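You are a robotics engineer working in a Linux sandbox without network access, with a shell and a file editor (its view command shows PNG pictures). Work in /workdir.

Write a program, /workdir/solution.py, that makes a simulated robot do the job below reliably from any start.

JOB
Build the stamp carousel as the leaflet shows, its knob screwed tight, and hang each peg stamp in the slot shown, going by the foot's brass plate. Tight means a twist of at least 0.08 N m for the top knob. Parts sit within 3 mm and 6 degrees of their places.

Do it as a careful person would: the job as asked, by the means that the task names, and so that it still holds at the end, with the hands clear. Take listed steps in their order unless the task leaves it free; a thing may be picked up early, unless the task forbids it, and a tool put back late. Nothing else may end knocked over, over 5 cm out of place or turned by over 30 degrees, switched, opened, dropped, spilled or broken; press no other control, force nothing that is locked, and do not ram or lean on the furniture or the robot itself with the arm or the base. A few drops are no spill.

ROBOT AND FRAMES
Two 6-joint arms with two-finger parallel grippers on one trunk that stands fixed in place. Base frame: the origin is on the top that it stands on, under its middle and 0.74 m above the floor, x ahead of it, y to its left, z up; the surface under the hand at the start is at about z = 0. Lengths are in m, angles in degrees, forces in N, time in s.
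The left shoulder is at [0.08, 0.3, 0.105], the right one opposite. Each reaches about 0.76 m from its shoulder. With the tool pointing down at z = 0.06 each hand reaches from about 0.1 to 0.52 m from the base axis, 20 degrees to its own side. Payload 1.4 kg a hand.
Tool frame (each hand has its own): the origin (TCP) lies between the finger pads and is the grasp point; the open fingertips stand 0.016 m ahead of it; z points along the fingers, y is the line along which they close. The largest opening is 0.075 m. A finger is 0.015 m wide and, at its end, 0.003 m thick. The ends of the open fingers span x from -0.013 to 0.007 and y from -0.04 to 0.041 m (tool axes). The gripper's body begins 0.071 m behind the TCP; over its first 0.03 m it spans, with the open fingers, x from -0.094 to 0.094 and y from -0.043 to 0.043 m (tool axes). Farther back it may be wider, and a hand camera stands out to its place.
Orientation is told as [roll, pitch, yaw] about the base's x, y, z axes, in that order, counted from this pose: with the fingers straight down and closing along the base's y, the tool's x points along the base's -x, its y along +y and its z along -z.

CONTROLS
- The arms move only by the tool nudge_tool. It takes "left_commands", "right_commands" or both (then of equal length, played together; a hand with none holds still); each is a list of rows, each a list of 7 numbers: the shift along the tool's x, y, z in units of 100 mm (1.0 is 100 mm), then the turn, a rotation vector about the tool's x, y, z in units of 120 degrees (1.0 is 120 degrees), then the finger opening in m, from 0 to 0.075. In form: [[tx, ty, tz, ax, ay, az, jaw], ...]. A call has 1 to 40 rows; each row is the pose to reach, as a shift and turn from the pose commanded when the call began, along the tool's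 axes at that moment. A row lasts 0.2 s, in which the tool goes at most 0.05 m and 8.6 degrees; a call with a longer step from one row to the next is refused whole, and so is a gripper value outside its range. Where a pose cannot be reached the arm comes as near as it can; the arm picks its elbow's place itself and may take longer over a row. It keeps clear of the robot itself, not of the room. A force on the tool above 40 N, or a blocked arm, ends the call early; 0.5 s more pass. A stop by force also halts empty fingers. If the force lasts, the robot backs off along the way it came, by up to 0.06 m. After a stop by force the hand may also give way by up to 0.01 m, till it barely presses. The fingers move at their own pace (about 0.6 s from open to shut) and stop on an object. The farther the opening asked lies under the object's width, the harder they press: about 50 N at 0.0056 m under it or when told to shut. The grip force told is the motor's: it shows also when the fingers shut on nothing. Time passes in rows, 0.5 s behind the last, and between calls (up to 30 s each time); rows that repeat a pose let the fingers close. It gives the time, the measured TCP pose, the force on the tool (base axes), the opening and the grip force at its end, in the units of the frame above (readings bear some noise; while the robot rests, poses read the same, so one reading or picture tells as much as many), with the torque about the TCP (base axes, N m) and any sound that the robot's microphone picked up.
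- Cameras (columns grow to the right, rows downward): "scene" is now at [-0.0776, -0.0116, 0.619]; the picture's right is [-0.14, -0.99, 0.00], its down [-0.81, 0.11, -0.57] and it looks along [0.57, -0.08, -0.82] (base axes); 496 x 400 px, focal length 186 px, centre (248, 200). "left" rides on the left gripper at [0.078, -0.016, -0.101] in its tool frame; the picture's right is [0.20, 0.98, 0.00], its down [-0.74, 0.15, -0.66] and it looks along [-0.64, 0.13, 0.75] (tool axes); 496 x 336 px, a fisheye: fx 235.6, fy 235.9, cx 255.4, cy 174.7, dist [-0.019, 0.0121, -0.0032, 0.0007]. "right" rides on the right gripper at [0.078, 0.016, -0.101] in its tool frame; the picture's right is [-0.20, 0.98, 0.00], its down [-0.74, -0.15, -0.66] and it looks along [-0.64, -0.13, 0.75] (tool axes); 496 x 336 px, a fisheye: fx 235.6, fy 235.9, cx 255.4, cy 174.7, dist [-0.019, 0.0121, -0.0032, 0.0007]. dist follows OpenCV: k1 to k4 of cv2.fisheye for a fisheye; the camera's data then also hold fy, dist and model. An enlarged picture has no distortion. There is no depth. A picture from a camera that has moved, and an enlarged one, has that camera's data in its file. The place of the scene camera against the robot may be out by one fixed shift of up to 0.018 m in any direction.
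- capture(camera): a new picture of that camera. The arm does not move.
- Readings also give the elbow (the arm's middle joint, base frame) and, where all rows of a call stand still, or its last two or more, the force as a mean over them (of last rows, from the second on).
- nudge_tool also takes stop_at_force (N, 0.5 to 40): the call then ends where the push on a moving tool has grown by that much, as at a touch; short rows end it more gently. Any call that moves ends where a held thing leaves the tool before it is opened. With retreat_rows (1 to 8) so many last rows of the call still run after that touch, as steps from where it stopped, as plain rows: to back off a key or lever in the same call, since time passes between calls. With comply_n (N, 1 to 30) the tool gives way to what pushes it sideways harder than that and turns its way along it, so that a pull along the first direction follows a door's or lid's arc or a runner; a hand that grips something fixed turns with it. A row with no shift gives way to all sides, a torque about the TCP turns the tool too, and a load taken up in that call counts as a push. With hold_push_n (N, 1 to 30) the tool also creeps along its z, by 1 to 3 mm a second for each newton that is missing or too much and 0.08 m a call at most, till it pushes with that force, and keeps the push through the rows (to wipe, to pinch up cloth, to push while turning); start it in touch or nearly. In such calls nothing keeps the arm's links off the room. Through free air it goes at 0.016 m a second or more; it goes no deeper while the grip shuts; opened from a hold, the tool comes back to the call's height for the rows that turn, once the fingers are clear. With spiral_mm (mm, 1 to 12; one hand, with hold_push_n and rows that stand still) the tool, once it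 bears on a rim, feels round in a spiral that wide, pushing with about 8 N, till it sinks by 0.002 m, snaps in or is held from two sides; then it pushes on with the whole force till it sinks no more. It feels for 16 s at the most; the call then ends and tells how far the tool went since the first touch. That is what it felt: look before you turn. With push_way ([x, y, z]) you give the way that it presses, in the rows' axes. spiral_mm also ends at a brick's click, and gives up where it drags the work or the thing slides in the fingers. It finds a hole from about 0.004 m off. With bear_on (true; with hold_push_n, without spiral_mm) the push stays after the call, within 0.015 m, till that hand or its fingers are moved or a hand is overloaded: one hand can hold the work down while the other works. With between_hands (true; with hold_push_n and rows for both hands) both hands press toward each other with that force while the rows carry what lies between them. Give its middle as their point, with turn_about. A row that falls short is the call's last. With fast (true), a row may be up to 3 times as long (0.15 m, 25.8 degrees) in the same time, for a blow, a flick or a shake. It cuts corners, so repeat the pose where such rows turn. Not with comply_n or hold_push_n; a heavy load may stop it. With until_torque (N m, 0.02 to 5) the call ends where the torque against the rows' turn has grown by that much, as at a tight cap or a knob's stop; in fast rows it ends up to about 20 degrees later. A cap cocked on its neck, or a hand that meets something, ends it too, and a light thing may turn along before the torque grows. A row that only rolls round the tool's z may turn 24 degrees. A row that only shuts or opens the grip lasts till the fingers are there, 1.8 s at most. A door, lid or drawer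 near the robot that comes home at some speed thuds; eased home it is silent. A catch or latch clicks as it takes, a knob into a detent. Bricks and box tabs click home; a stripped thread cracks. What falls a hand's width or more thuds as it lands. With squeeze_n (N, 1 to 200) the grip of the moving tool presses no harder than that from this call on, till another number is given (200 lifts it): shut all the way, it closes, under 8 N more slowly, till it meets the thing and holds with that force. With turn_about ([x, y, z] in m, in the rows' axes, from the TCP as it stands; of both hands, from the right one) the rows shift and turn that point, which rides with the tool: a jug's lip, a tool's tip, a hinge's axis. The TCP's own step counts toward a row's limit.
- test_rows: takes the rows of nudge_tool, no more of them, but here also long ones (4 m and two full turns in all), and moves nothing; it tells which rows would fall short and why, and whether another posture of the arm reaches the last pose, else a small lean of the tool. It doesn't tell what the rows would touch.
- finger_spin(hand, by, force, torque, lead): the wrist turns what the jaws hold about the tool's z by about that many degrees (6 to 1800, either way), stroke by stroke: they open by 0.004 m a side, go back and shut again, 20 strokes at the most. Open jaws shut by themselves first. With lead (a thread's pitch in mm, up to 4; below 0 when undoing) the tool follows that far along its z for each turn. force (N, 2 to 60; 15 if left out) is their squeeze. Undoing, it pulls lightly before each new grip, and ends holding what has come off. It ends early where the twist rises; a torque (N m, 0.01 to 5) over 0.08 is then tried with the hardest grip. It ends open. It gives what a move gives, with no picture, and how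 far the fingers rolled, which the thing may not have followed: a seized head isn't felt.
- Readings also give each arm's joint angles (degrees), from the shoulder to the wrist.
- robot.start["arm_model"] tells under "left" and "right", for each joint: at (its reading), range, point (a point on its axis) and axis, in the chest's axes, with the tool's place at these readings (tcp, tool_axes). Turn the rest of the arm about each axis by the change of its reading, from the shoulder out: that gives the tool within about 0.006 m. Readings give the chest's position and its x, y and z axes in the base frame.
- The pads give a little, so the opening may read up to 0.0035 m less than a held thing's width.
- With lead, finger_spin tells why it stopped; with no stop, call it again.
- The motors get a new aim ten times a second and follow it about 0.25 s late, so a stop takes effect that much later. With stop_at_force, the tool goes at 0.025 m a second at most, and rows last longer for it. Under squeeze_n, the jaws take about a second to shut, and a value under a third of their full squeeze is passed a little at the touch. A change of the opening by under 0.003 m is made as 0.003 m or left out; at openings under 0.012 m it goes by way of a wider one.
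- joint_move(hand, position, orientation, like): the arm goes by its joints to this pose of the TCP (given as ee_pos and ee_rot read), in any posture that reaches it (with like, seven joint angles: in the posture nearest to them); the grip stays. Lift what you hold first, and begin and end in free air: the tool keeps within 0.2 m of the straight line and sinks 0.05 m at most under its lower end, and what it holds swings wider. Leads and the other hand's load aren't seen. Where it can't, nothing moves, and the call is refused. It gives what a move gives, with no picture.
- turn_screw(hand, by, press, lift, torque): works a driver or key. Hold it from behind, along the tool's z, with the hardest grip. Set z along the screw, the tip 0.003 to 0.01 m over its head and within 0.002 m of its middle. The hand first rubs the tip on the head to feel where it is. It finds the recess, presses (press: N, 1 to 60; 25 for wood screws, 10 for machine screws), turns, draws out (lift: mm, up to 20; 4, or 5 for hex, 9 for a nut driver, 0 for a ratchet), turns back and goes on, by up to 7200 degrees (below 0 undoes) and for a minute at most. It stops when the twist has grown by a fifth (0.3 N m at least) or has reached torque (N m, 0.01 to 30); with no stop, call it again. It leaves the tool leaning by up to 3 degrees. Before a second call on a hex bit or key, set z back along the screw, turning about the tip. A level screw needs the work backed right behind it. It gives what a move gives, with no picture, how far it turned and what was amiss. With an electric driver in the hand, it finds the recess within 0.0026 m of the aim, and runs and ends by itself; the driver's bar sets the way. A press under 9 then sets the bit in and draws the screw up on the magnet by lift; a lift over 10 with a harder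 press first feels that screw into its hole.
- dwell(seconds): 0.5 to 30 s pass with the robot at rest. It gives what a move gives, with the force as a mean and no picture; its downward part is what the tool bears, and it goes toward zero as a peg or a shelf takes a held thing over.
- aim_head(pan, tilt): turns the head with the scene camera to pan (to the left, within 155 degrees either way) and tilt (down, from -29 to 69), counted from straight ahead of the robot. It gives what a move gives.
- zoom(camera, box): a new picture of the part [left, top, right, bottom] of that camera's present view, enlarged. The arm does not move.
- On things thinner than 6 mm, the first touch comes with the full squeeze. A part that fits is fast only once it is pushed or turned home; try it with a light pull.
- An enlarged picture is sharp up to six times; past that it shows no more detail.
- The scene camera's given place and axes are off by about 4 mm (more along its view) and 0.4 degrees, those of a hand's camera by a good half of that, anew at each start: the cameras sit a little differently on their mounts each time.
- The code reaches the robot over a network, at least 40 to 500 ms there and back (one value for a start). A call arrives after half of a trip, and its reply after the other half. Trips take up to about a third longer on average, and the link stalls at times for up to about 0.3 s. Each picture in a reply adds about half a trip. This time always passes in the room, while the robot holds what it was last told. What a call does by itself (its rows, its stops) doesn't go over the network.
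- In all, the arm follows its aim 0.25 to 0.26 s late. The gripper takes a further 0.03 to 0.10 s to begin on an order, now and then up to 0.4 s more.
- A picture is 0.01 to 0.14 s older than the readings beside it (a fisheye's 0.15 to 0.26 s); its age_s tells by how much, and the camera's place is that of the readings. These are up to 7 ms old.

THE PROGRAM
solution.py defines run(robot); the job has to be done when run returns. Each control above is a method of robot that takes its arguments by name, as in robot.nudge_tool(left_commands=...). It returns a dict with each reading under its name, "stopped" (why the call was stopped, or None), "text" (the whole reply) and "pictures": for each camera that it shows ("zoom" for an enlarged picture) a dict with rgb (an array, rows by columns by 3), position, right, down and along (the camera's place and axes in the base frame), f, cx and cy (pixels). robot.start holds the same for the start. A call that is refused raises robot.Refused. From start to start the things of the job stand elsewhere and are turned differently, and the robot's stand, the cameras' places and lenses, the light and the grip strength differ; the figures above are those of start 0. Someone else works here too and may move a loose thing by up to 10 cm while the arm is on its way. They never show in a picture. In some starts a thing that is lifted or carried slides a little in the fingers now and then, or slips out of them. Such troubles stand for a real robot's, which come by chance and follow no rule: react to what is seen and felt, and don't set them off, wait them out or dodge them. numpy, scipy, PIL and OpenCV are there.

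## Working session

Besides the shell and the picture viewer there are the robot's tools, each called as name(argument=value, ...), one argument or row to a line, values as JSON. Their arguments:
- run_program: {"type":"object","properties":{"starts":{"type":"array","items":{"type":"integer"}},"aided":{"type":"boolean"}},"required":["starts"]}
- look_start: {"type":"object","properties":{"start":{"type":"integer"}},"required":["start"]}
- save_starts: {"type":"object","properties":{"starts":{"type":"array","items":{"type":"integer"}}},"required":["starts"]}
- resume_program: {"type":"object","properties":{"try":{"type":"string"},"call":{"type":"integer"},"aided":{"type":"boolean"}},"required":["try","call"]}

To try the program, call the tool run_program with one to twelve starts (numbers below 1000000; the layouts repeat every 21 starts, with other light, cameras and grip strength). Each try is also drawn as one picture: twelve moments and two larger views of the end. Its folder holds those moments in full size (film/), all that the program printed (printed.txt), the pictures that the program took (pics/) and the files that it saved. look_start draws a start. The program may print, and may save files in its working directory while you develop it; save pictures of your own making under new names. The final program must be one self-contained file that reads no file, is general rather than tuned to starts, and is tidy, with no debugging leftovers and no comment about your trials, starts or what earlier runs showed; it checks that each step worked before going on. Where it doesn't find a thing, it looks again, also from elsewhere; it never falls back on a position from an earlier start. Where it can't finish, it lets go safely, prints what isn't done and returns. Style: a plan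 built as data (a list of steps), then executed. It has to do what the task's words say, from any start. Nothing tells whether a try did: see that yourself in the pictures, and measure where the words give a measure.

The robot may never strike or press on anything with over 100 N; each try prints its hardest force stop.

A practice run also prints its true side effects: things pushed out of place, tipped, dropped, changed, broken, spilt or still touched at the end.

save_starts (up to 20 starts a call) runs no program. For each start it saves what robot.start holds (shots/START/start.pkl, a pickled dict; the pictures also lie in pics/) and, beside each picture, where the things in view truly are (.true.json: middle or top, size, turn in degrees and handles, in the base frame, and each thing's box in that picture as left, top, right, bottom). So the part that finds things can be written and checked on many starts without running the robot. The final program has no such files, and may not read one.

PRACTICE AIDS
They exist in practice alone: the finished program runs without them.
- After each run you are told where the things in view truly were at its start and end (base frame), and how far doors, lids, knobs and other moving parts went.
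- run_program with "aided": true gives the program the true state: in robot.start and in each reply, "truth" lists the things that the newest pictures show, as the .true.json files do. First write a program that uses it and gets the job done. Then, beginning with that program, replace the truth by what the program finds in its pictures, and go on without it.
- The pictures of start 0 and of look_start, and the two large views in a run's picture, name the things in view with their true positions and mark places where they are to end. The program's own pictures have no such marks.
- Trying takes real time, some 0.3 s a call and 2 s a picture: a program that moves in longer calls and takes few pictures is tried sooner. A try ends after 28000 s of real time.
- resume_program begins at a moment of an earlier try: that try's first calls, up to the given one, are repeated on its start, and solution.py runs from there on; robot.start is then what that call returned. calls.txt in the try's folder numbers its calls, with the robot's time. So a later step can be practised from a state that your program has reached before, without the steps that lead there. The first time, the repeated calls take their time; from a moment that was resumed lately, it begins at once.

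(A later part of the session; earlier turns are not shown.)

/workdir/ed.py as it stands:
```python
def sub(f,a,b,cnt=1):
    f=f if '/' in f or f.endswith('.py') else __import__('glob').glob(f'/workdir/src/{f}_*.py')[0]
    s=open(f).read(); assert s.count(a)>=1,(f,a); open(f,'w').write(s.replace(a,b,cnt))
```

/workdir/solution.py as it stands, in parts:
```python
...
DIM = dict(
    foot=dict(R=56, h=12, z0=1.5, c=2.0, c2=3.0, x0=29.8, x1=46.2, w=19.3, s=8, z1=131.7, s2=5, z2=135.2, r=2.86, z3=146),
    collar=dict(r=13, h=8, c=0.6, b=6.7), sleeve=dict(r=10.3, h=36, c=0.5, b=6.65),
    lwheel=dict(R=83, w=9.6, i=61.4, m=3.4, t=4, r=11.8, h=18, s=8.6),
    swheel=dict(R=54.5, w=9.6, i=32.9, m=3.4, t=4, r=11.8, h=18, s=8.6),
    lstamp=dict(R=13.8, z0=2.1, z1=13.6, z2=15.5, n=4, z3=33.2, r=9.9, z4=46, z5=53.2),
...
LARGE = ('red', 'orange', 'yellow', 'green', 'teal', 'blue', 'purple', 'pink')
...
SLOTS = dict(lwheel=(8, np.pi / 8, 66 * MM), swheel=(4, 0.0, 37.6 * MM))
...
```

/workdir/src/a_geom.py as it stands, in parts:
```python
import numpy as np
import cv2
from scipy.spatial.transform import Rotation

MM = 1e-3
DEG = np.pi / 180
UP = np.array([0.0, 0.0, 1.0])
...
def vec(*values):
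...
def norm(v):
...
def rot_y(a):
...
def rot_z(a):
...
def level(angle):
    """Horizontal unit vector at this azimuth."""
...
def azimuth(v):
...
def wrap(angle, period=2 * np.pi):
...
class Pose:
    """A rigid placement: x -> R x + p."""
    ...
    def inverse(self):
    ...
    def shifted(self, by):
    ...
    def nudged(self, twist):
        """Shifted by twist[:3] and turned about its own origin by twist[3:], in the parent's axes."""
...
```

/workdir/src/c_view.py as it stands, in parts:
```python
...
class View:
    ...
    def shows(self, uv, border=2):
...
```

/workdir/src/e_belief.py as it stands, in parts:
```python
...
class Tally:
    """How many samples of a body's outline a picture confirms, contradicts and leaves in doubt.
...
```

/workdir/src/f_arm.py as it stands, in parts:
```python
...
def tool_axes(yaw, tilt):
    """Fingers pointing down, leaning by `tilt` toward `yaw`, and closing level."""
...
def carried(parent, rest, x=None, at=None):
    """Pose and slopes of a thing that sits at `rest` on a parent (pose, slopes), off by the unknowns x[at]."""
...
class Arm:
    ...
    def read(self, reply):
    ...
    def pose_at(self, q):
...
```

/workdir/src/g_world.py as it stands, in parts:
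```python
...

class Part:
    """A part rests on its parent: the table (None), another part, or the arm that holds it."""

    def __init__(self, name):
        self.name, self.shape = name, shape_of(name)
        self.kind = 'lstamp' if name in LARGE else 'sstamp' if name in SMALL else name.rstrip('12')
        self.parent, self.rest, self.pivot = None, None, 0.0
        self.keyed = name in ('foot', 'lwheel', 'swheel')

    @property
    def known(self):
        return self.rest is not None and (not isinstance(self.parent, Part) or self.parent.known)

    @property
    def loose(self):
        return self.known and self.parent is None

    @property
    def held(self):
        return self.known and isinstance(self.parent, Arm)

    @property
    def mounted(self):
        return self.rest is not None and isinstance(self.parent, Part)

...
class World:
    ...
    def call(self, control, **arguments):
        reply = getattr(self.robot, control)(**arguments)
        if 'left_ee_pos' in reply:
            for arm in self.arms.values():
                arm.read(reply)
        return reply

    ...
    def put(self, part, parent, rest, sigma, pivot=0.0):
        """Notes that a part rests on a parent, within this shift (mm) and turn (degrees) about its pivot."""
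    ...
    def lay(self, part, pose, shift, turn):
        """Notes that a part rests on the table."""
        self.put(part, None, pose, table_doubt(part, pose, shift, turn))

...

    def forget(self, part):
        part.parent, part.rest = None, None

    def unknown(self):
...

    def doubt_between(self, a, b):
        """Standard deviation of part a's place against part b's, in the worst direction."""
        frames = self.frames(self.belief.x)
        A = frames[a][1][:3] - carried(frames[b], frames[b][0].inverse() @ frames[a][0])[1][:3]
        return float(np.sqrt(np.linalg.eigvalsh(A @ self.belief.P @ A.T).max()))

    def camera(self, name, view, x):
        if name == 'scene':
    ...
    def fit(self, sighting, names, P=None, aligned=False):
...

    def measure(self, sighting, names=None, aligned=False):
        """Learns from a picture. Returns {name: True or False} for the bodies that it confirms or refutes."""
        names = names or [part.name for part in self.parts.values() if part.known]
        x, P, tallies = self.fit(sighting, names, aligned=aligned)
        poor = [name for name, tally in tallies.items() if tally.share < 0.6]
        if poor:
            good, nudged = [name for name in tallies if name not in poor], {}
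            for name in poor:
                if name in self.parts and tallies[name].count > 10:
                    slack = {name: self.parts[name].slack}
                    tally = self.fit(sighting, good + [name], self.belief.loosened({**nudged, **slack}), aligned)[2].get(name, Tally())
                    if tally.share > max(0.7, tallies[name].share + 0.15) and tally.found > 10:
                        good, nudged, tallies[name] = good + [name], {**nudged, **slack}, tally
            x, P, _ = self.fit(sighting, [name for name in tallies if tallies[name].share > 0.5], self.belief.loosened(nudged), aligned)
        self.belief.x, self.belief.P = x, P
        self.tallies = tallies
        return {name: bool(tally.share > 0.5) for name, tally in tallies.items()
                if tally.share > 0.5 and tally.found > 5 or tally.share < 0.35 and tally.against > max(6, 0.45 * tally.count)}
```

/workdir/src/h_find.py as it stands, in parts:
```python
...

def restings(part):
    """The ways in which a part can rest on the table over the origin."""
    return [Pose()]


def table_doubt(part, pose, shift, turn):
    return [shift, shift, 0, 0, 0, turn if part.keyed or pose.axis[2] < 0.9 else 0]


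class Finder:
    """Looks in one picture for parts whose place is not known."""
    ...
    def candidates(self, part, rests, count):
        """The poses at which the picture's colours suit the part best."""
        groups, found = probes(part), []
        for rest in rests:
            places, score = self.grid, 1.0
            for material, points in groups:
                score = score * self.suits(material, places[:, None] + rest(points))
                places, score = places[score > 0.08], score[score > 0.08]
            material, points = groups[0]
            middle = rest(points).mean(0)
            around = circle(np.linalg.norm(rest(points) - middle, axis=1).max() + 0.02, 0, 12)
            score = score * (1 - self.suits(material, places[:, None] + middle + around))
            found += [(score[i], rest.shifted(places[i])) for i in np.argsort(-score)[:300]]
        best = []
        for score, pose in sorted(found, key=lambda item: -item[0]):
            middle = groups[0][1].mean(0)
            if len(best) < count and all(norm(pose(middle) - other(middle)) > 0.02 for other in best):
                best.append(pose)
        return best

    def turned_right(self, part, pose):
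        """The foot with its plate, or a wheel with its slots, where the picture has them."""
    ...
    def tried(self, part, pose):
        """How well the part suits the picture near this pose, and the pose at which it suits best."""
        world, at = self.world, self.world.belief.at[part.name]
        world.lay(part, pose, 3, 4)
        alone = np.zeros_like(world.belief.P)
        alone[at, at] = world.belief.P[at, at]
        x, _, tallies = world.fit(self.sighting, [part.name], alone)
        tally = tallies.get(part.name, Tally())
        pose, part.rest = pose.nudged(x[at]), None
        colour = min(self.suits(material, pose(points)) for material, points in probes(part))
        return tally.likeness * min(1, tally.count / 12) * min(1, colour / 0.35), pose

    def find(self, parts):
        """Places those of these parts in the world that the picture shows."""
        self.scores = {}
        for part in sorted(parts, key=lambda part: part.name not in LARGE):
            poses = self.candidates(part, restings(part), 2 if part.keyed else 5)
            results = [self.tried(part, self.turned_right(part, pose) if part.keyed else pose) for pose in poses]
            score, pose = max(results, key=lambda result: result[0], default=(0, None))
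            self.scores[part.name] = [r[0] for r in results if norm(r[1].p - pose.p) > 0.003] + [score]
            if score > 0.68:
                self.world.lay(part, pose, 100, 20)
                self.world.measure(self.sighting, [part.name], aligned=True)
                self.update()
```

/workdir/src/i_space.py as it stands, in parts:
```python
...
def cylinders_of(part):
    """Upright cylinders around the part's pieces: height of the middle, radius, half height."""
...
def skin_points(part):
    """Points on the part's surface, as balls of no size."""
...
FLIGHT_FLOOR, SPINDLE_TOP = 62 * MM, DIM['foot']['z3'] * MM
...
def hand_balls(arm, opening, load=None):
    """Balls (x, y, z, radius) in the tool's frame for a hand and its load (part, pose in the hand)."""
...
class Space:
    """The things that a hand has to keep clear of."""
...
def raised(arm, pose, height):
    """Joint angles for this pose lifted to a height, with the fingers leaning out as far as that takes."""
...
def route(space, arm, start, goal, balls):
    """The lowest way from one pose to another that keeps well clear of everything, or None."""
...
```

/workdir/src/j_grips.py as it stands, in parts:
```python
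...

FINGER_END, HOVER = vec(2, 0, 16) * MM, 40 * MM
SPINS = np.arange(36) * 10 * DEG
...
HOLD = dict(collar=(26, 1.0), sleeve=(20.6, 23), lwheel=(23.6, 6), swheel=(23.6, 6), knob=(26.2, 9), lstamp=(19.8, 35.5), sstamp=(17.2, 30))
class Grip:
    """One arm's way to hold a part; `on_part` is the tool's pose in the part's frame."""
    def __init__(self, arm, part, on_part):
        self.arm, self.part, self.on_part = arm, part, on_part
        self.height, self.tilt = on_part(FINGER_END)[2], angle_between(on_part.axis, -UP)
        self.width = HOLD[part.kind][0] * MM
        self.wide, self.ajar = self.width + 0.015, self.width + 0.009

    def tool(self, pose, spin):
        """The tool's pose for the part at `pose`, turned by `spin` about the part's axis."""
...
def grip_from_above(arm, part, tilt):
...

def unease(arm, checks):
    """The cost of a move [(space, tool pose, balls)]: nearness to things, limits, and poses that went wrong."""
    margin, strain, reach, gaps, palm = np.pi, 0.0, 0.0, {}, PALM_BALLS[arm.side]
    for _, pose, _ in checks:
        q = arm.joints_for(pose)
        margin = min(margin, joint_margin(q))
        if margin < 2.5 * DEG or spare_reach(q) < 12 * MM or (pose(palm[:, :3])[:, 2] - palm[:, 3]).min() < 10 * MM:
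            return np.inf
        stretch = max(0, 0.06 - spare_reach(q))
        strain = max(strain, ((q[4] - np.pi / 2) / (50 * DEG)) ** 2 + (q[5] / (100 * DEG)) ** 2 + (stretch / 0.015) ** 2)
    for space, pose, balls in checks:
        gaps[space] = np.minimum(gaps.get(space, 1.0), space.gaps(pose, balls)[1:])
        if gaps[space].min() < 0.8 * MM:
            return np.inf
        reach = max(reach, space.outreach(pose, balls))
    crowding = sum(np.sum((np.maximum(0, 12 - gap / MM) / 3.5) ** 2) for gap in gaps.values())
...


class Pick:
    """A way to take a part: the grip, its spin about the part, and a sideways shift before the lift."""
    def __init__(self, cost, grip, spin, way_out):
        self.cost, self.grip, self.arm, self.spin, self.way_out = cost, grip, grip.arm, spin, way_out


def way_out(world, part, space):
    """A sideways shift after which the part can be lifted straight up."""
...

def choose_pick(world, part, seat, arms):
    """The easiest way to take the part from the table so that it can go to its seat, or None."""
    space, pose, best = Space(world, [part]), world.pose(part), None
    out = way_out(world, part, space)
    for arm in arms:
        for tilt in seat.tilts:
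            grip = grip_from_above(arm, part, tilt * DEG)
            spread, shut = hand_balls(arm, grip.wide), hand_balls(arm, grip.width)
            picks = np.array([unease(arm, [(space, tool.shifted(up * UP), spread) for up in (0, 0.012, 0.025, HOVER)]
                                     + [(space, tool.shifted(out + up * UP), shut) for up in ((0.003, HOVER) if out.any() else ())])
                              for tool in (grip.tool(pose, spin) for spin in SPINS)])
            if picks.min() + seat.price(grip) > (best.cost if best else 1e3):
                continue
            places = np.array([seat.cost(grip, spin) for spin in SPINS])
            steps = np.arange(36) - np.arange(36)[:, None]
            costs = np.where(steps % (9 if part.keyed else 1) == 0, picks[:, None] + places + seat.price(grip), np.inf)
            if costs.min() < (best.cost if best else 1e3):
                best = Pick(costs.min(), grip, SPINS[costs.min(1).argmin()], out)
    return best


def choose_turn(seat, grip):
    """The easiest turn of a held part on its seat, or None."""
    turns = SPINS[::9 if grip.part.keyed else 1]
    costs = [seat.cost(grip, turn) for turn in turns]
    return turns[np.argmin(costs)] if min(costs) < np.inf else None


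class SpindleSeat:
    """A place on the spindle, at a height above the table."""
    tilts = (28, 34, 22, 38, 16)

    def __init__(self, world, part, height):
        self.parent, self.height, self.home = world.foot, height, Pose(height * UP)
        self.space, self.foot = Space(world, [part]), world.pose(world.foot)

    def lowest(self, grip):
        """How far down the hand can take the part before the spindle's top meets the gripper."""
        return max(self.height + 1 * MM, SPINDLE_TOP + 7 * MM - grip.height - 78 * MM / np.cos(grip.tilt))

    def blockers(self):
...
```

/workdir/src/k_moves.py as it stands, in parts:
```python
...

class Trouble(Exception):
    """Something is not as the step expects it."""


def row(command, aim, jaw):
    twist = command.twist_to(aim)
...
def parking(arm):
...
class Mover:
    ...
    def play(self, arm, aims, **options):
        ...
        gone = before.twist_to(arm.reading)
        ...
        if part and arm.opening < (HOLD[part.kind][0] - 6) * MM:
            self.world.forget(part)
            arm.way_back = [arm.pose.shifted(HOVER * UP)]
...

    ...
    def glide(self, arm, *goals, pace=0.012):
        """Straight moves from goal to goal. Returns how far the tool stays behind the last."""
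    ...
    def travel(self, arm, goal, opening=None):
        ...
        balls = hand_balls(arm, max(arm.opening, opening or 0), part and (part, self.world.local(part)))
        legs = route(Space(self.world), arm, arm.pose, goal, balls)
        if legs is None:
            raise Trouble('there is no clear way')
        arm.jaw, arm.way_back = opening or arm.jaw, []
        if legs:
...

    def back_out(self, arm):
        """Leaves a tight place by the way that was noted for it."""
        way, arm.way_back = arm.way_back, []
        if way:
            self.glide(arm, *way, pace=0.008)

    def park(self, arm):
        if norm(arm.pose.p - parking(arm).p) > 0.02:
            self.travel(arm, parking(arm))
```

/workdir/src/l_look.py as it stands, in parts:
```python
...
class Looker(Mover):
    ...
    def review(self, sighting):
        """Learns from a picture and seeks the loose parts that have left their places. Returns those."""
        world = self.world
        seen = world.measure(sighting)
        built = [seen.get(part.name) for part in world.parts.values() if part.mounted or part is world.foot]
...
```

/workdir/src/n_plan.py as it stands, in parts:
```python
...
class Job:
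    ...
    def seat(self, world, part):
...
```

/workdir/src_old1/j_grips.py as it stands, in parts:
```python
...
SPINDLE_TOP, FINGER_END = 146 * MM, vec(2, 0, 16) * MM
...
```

```bash
cd /workdir && python3 - <<'EOF'
from ed import sub
s=open('src/j_grips.py').read()
head=s[:s.index('def choose_pick')]
head=head.replace('''def unease(arm, checks):''','''def grips_across(arm, part, pose):
    """Grips on a part that lies on its side."""
    for yaw in azimuth(pose.axis) + vec(0, np.pi):
        for tilt in vec(-37, -30, -20, -8, 8, 20, 30, 37) * DEG:
            tool = Pose(pose((HOLD[part.kind][1] + 6) * MM * UP), tool_axes(yaw, tilt)) @ Pose(vec(1, 0, 4.5) * MM - FINGER_END)
            yield Grip(arm, part, pose.inverse() @ tool)


def unease(arm, checks):''')
tail='''def choose_pick(world, part, seat, arms):
    """The easiest way to take the part from the table so that it can go to its seat, or None."""
    space, pose, best = Space(world, [part]), world.pose(part), Pick(1e3, None, 0, 0 * UP)
    out, spins = way_out(world, part, space), SPINS if upright(pose) else SPINS[:1]
    for arm in arms:
        for grip in [grip_from_above(arm, part, tilt * DEG) for tilt in seat.tilts] if upright(pose) else grips_across(arm, part, pose):
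            spread, shut = hand_balls(arm, grip.wide), hand_balls(arm, grip.width)
            picks = np.array([unease(arm, [(space, tool.shifted(up * UP), spread) for up in (0, 0.012, 0.025, grip.hover)]
                                     + [(space, tool.shifted(out + up * UP), shut) for up in ((0.003, HOVER) if out.any() else ())])
                              for tool in (grip.tool(pose, spin) for spin in spins)])
            if picks.min() + seat.price(grip) < best.cost:
                costs = picks[:, None] + [seat.cost(grip, spin) for spin in seat.spins] + seat.price(grip)
                if part.keyed:
                    costs[np.abs(wrap(spins[:, None] - seat.spins, np.pi / 2)) > DEG] = np.inf
                if costs.min() < best.cost:
                    best = Pick(costs.min(), grip, spins[costs.min(1).argmin()], out)
    return best if best.grip else None


def choose_turn(seat, grips):
    """The easiest of these grips and its turn at the seat, or None."""
    options = [(seat.price(grip) + seat.cost(grip, turn), grip, turn) for grip in grips for turn in seat.spins[::9 if grip.part.keyed else 1]]
    cost, grip, turn = min(options, key=lambda option: option[0])
    return (grip, turn) if cost < np.inf else None


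class Seat:
    """A place for a part: `home` on its `parent`. It tells what a grip costs there, at each of its `spins`."""
    spins, best_tilt = SPINS, 22

    def blockers(self):
        return []

    def price(self, grip):
        return ((grip.tilt / DEG - self.best_tilt) / 14) ** 2


class SpindleSeat(Seat):
    """A place on the spindle, at a height above the table."""
    tilts, best_tilt = (28, 34, 22, 38, 16), 26

    def __init__(self, world, part, height):
        self.parent, self.height, self.home = world.foot, height, Pose(height * UP)
        self.space, self.foot = Space(world, [part]), world.pose(world.foot)
        self.over = self.foot.shifted((SPINDLE_TOP + 0.016) * UP)

    def lowest(self, grip):
        """How far down the hand can take the part before the spindle's top meets the gripper."""
        return max(self.height + 1 * MM, SPINDLE_TOP + 7 * MM - grip.height - 78 * MM / np.cos(min(grip.tilt, 45 * DEG)))

    def price(self, grip):
        return super().price(grip) + ((self.lowest(grip) - self.height) / 0.025) ** 2

    def cost(self, grip, spin):
        balls = hand_balls(grip.arm, grip.ajar)
        return unease(grip.arm, [(self.space, grip.tool(pose, spin), balls) for pose in (self.foot.shifted(self.lowest(grip) * UP), self.over)])


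class StudSeat(SpindleSeat):
    """The threaded stud on the spindle's top. A spin is that at which a stroke of the knob begins."""
    tilts = (26, 30, 34, 22)

    def cost(self, grip, spin):
        balls, seated = hand_balls(grip.arm, grip.wide), self.foot @ self.home
        way = [(seated, spin - STROKE), (seated, spin - STROKE / 2), (seated, spin), (self.over, spin)]
        return unease(grip.arm, [(self.space, grip.tool(*place), balls) for place in way])


class SlotSeat(Seat):
    """A wheel's slot. Its frame is that of a stamp hanging there, with x pointing out of the slot."""
    tilts = (22, 30, 14, 6, 36, -4, -14)

    def __init__(self, world, part, wheel, number):
        slots, first, radius = SLOTS[wheel]
        size, angle = DIM[part.kind], first + number * 2 * np.pi / slots
        self.parent, self.neck = world.parts[wheel], size['z3'] * MM
        self.home = Pose(radius * level(angle) + (DIM[wheel]['t'] * MM - self.neck) * UP, rot_z(angle))
        self.rim = DIM[wheel]['R'] * MM - radius
        self.entry = self.rim + (size['R'] + 4) * MM
        self.wheel, self.skin, self.space = world.pose(self.parent), skin_points(part), Space(world, [part])
        self.axes, self.over = self.wheel.R @ self.home.R, self.wheel @ self.at(0, HOVER)

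    def at(self, out, up):
        return self.home @ Pose([out, 0, up])

    def blockers(self):
        """The loose parts that stand in the stamp's way into the slot."""
        gaps = np.min([self.space.gaps(self.wheel @ self.at(self.entry * share, 5 * MM), self.skin) for share in (0, 0.5, 1)], 0)
        return [owner for owner, gap in zip(self.space.owners, gaps) if gap < 4 * MM and owner and owner.loose and owner.name != 'foot']

    def cost(self, grip, spin):
        """Beside the ease of the move, the camera should look along the slot, and not through the spindle."""
        shut, ajar = hand_balls(grip.arm, grip.width), hand_balls(grip.arm, grip.ajar)
        way = [(0, 0, ajar), (0, 0.015, ajar), (0, HOVER, ajar), (self.entry / 2, 0.005, shut), (self.entry, 0.005, shut), (self.entry, HOVER, shut)]
        tool = grip.tool(Pose(), spin)
        eye = tool(grip.arm.mount.p)
        view = 3 * tool.R[0, 1] ** 2 + 4 * (eye[0] < 0) * np.exp(-(eye[1] / eye[0] * norm(self.home.p[:2]) / 0.014) ** 2)
        return view + unease(grip.arm, [(self.space, grip.tool(self.wheel @ self.at(out, up), spin), balls) for out, up, balls in way])


class TableSeat(Seat):
    """A free place on the table."""
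    tilts = (22, 30, 14, 6, 36, -4, -14)

    def __init__(self, space, home):
        self.parent, self.space, self.home = None, space, home
        self.spins = SPINS if upright(home) else SPINS[:1]

    def price(self, grip):
        return super().price(grip) if upright(self.home) else 0.0

    def cost(self, grip, spin):
        balls = hand_balls(grip.arm, grip.wide)
        return unease(grip.arm, [(self.space, grip.tool(self.home.shifted(up * UP), spin), balls) for up in (0, 0.02, grip.hover)])


def spare_places(world, part, arm, count=3):
    """Roomy places on the table, away from the carousel and within easy reach of the arm, the best first."""
    space, foot = Space(world, [part]), world.pose(world.foot).p
    places = np.stack(np.meshgrid(np.arange(0.14, 0.49, 0.01), np.arange(-0.28, 0.29, 0.01), [0.0]), -1).reshape(-1, 3)
    room = (np.linalg.norm(places[:, None, :2] - space.rows[:, :2], axis=2) - space.rows[:, 6]).min(1)
    room = np.minimum(room, np.linalg.norm(places - foot, axis=1) - 0.135) - cylinders_of(part)[:, 1].max()
    stretch = np.abs(np.linalg.norm((places - arm.shoulder)[:, :2], axis=1) - 0.3)
    score = np.where(room > 0.012, np.minimum(room, 0.055) - 0.5 * np.maximum(stretch - 0.06, 0), -np.inf)
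    for _ in range(count):
        if score.max() > -np.inf:
            best = places[score.argmax()]
            score[np.linalg.norm(places - best, axis=1) < 0.05] = -np.inf
            yield best
'''
open('src/j_grips.py','w').write(head+tail)
sub('j','FINGER_END, HOVER = vec(2, 0, 16) * MM, 40 * MM','FINGER_END, HOVER, STROKE = vec(2, 0, 16) * MM, 40 * MM, 100 * DEG')
sub('j','''        self.wide, self.ajar = self.width + 0.015, self.width + 0.009
''','''        self.wide, self.ajar = self.width + 0.015, self.width + 0.009
        self.hover = max(HOVER, FLIGHT_FLOOR - self.height * np.cos(self.tilt) ** (self.tilt > 42 * DEG))
''')
sub('j','self.hover = max(HOVER, FLIGHT_FLOOR - self.height * np.cos(self.tilt) ** (self.tilt > 42 * DEG))','self.hover = max(HOVER, FLIGHT_FLOOR - (self.height if self.tilt < 42 * DEG else 0.005))')
sub('j','''        self.cost, self.grip, self.arm, self.spin, self.way_out = cost, grip, grip.arm, spin, way_out''','''        self.cost, self.grip, self.spin, self.way_out = cost, grip, spin, way_out''')
sub('a','''    @property
    def axis(self):
        return self.R[:, 2]
''','''    @property
    def axis(self):
        return self.R[:, 2]


def upright(pose):
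    return pose.axis[2] > 0.9
''')
# --- finder: parts on their sides
sub('h','''def restings(part):
    """The ways in which a part can rest on the table over the origin."""
    return [Pose()]


def table_doubt(part, pose, shift, turn):
    return [shift, shift, 0, 0, 0, turn if part.keyed or pose.axis[2] < 0.9 else 0]
''','''def lying(part):
    """The poses in which a part that has toppled can lie on the table over the origin."""
    if part.kind not in ('lstamp', 'sstamp', 'sleeve', 'knob'):
        return []
    points = np.vstack([piece.points for piece in part.shape]) - part.middle * UP
    R = max((rot_y(angle) for angle in np.arange(88, 100) * DEG), key=lambda R: (points @ R[2]).min())
    pose = Pose(-(points @ R[2]).min() * UP, R) @ Pose(-part.middle * UP)
    return [Pose(R=rot_z(angle)) @ pose for angle in np.arange(0, 360, 20) * DEG]
''')
sub('h','world.lay(part, pose, 3, 4)','world.lay(part, pose, 3, 4 if upright(pose) else 10)')
sub('h','''        world, at = self.world, self.world.belief.at[part.name]
''','''        world = self.world
''')
sub('h','''        alone = np.zeros_like(world.belief.P)
        alone[at, at] = world.belief.P[at, at]
        x, _, tallies = world.fit(self.sighting, [part.name], alone)
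        tally = tallies.get(part.name, Tally())
        pose, part.rest = pose.nudged(x[at]), None
''','''        tally, pose = world.fit_alone(self.sighting, part)
        world.forget(part)
''')
sub('h','''    def find(self, parts):
        """Places those of these parts in the world that the picture shows."""
        self.scores = {}
        for part in sorted(parts, key=lambda part: part.name not in LARGE):
            poses = self.candidates(part, restings(part), 2 if part.keyed else 5)
            results = [self.tried(part, self.turned_right(part, pose) if part.keyed else pose) for pose in poses]
            score, pose = max(results, key=lambda result: result[0], default=(0, None))
            self.scores[part.name] = [r[0] for r in results if norm(r[1].p - pose.p) > 0.003] + [score]
''','''    def best(self, part, rests):
        poses = self.candidates(part, rests, 2 if part.keyed else 5)
        results = [self.tried(part, self.turned_right(part, pose) if part.keyed else pose) for pose in poses]
        return max(results, key=lambda result: result[0], default=(0, None))

    def find(self, parts):
        """Places those of these parts in the world that the picture shows."""
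        for part in sorted(parts, key=lambda part: part.name not in LARGE):
            score, pose = self.best(part, [Pose()])
            if score < 0.9 and part.last_place is not None:
                score, pose = max((score, pose), self.best(part, lying(part)), key=lambda result: result[0])
''')
sub('h','''            middle = groups[0][1].mean(0)
            if len(best) < count and all(norm(pose(middle) - other(middle)) > 0.02 for other in best):''','''            middle = groups[0][1].mean(0)
            if len(best) < count and all(norm(pose(middle) - other(middle)) > 0.02 or pose.axis @ other.axis < 0.6 for other in best):''')
# --- world
sub('g','''class Part:''','''def table_doubt(part, pose, shift, turn):
    return [shift, shift, 0, 0, 0, turn if part.keyed or not upright(pose) else 0]


class Part:''')
sub('g','''        self.parent, self.rest, self.pivot = None, None, 0.0
''','''        self.parent, self.rest, self.pivot, self.last_place = None, None, 0.0, None
        self.middle = max(piece.points[:, 2].max() for piece in self.shape) / 2
''')
sub('g','self.put(part, None, pose, table_doubt(part, pose, shift, turn))','self.put(part, None, pose, table_doubt(part, pose, shift, turn), part.middle)')
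sub('g','''    def forget(self, part):
        part.parent, part.rest = None, None
''','''    def lose(self, part):
        """Notes that a part is not where it was thought to be."""
        part.last_place = self.pose(part).p
        self.forget(part)

    def forget(self, part):
        part.parent, part.rest = None, None

    @contextmanager
    def supposing(self):
        """Within it parts may be put elsewhere; afterwards all is as before."""
        x, P = self.belief.x.copy(), self.belief.P.copy()
        places = {part: (part.parent, part.rest, part.pivot) for part in self.parts.values()}
        try:
            yield
        finally:
            self.belief.x, self.belief.P = x, P
            for part, place in places.items():
                part.parent, part.rest, part.pivot = place
''')
sub('g','''    def doubt_between(self, a, b):
        """Standard deviation of part a's place against part b's, in the worst direction."""
        frames = self.frames(self.belief.x)
        A = frames[a][1][:3] - carried(frames[b], frames[b][0].inverse() @ frames[a][0])[1][:3]
        return float(np.sqrt(np.linalg.eigvalsh(A @ self.belief.P @ A.T).max()))

''','')
sub('g','''    def measure(self''','''    def fit_alone(self, sighting, part):
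        """How well a part suits a picture if nothing else may move, and its best pose on its parent. Learns nothing."""
        at, alone = self.belief.at[part.name], np.zeros_like(self.belief.P)
        alone[at, at] = self.belief.P[at, at]
        x, _, tallies = self.fit(sighting, [part.name], alone)
        return tallies.get(part.name, Tally()), part.rest.nudged(x[at])

    def measure(self''')
sub('g','''        reply = getattr(self.robot, control)(**arguments)
''','''        try:
            reply = getattr(self.robot, control)(**arguments)
        except self.robot.Refused as refusal:
            raise Trouble(f'{control} was refused: {refusal}') from None
''')
sub('k','''class Trouble(Exception):
    """Something is not as the step expects it."""


''','')
sub('g','''def table_doubt(part''','''class Trouble(Exception):
    """Something is not as the step expects it."""


def table_doubt(part''')
sub('a','import numpy as np\nimport cv2\n','from contextlib import contextmanager\n\nimport cv2\nimport numpy as np\n')
# --- mover
sub('k','self.world.forget(part)','self.world.lose(part)')
sub('k','''        legs = route(Space(self.world), arm, arm.pose, goal, balls)
        if legs is None:
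            raise Trouble('there is no clear way')
''','''        space, arm.target = Space(self.world), goal
        legs = route(space, arm, arm.pose, goal, balls)
        if legs is None:
            halves = [route(space, arm, start, end, balls) for start, end in ((arm.pose, parking(arm)), (parking(arm), goal))]
            if None in halves:
                raise Trouble('there is no clear way')
            legs = halves[0] + halves[1]
''')
sub('k','''        way, arm.way_back = arm.way_back, []
        if way:
            self.glide(arm, *way, pace=0.008)
''','''        way, arm.way_back = arm.way_back, []
        joints = [raised(arm, pose.shifted(-1 * MM * UP), pose.p[2]) for pose in way]
        way = [arm.pose_at(q) for q in joints if q is not None]
        if way:
            self.glide(arm, *way, pace=0.008)
''')
EOF
```

```text
(no output)
```

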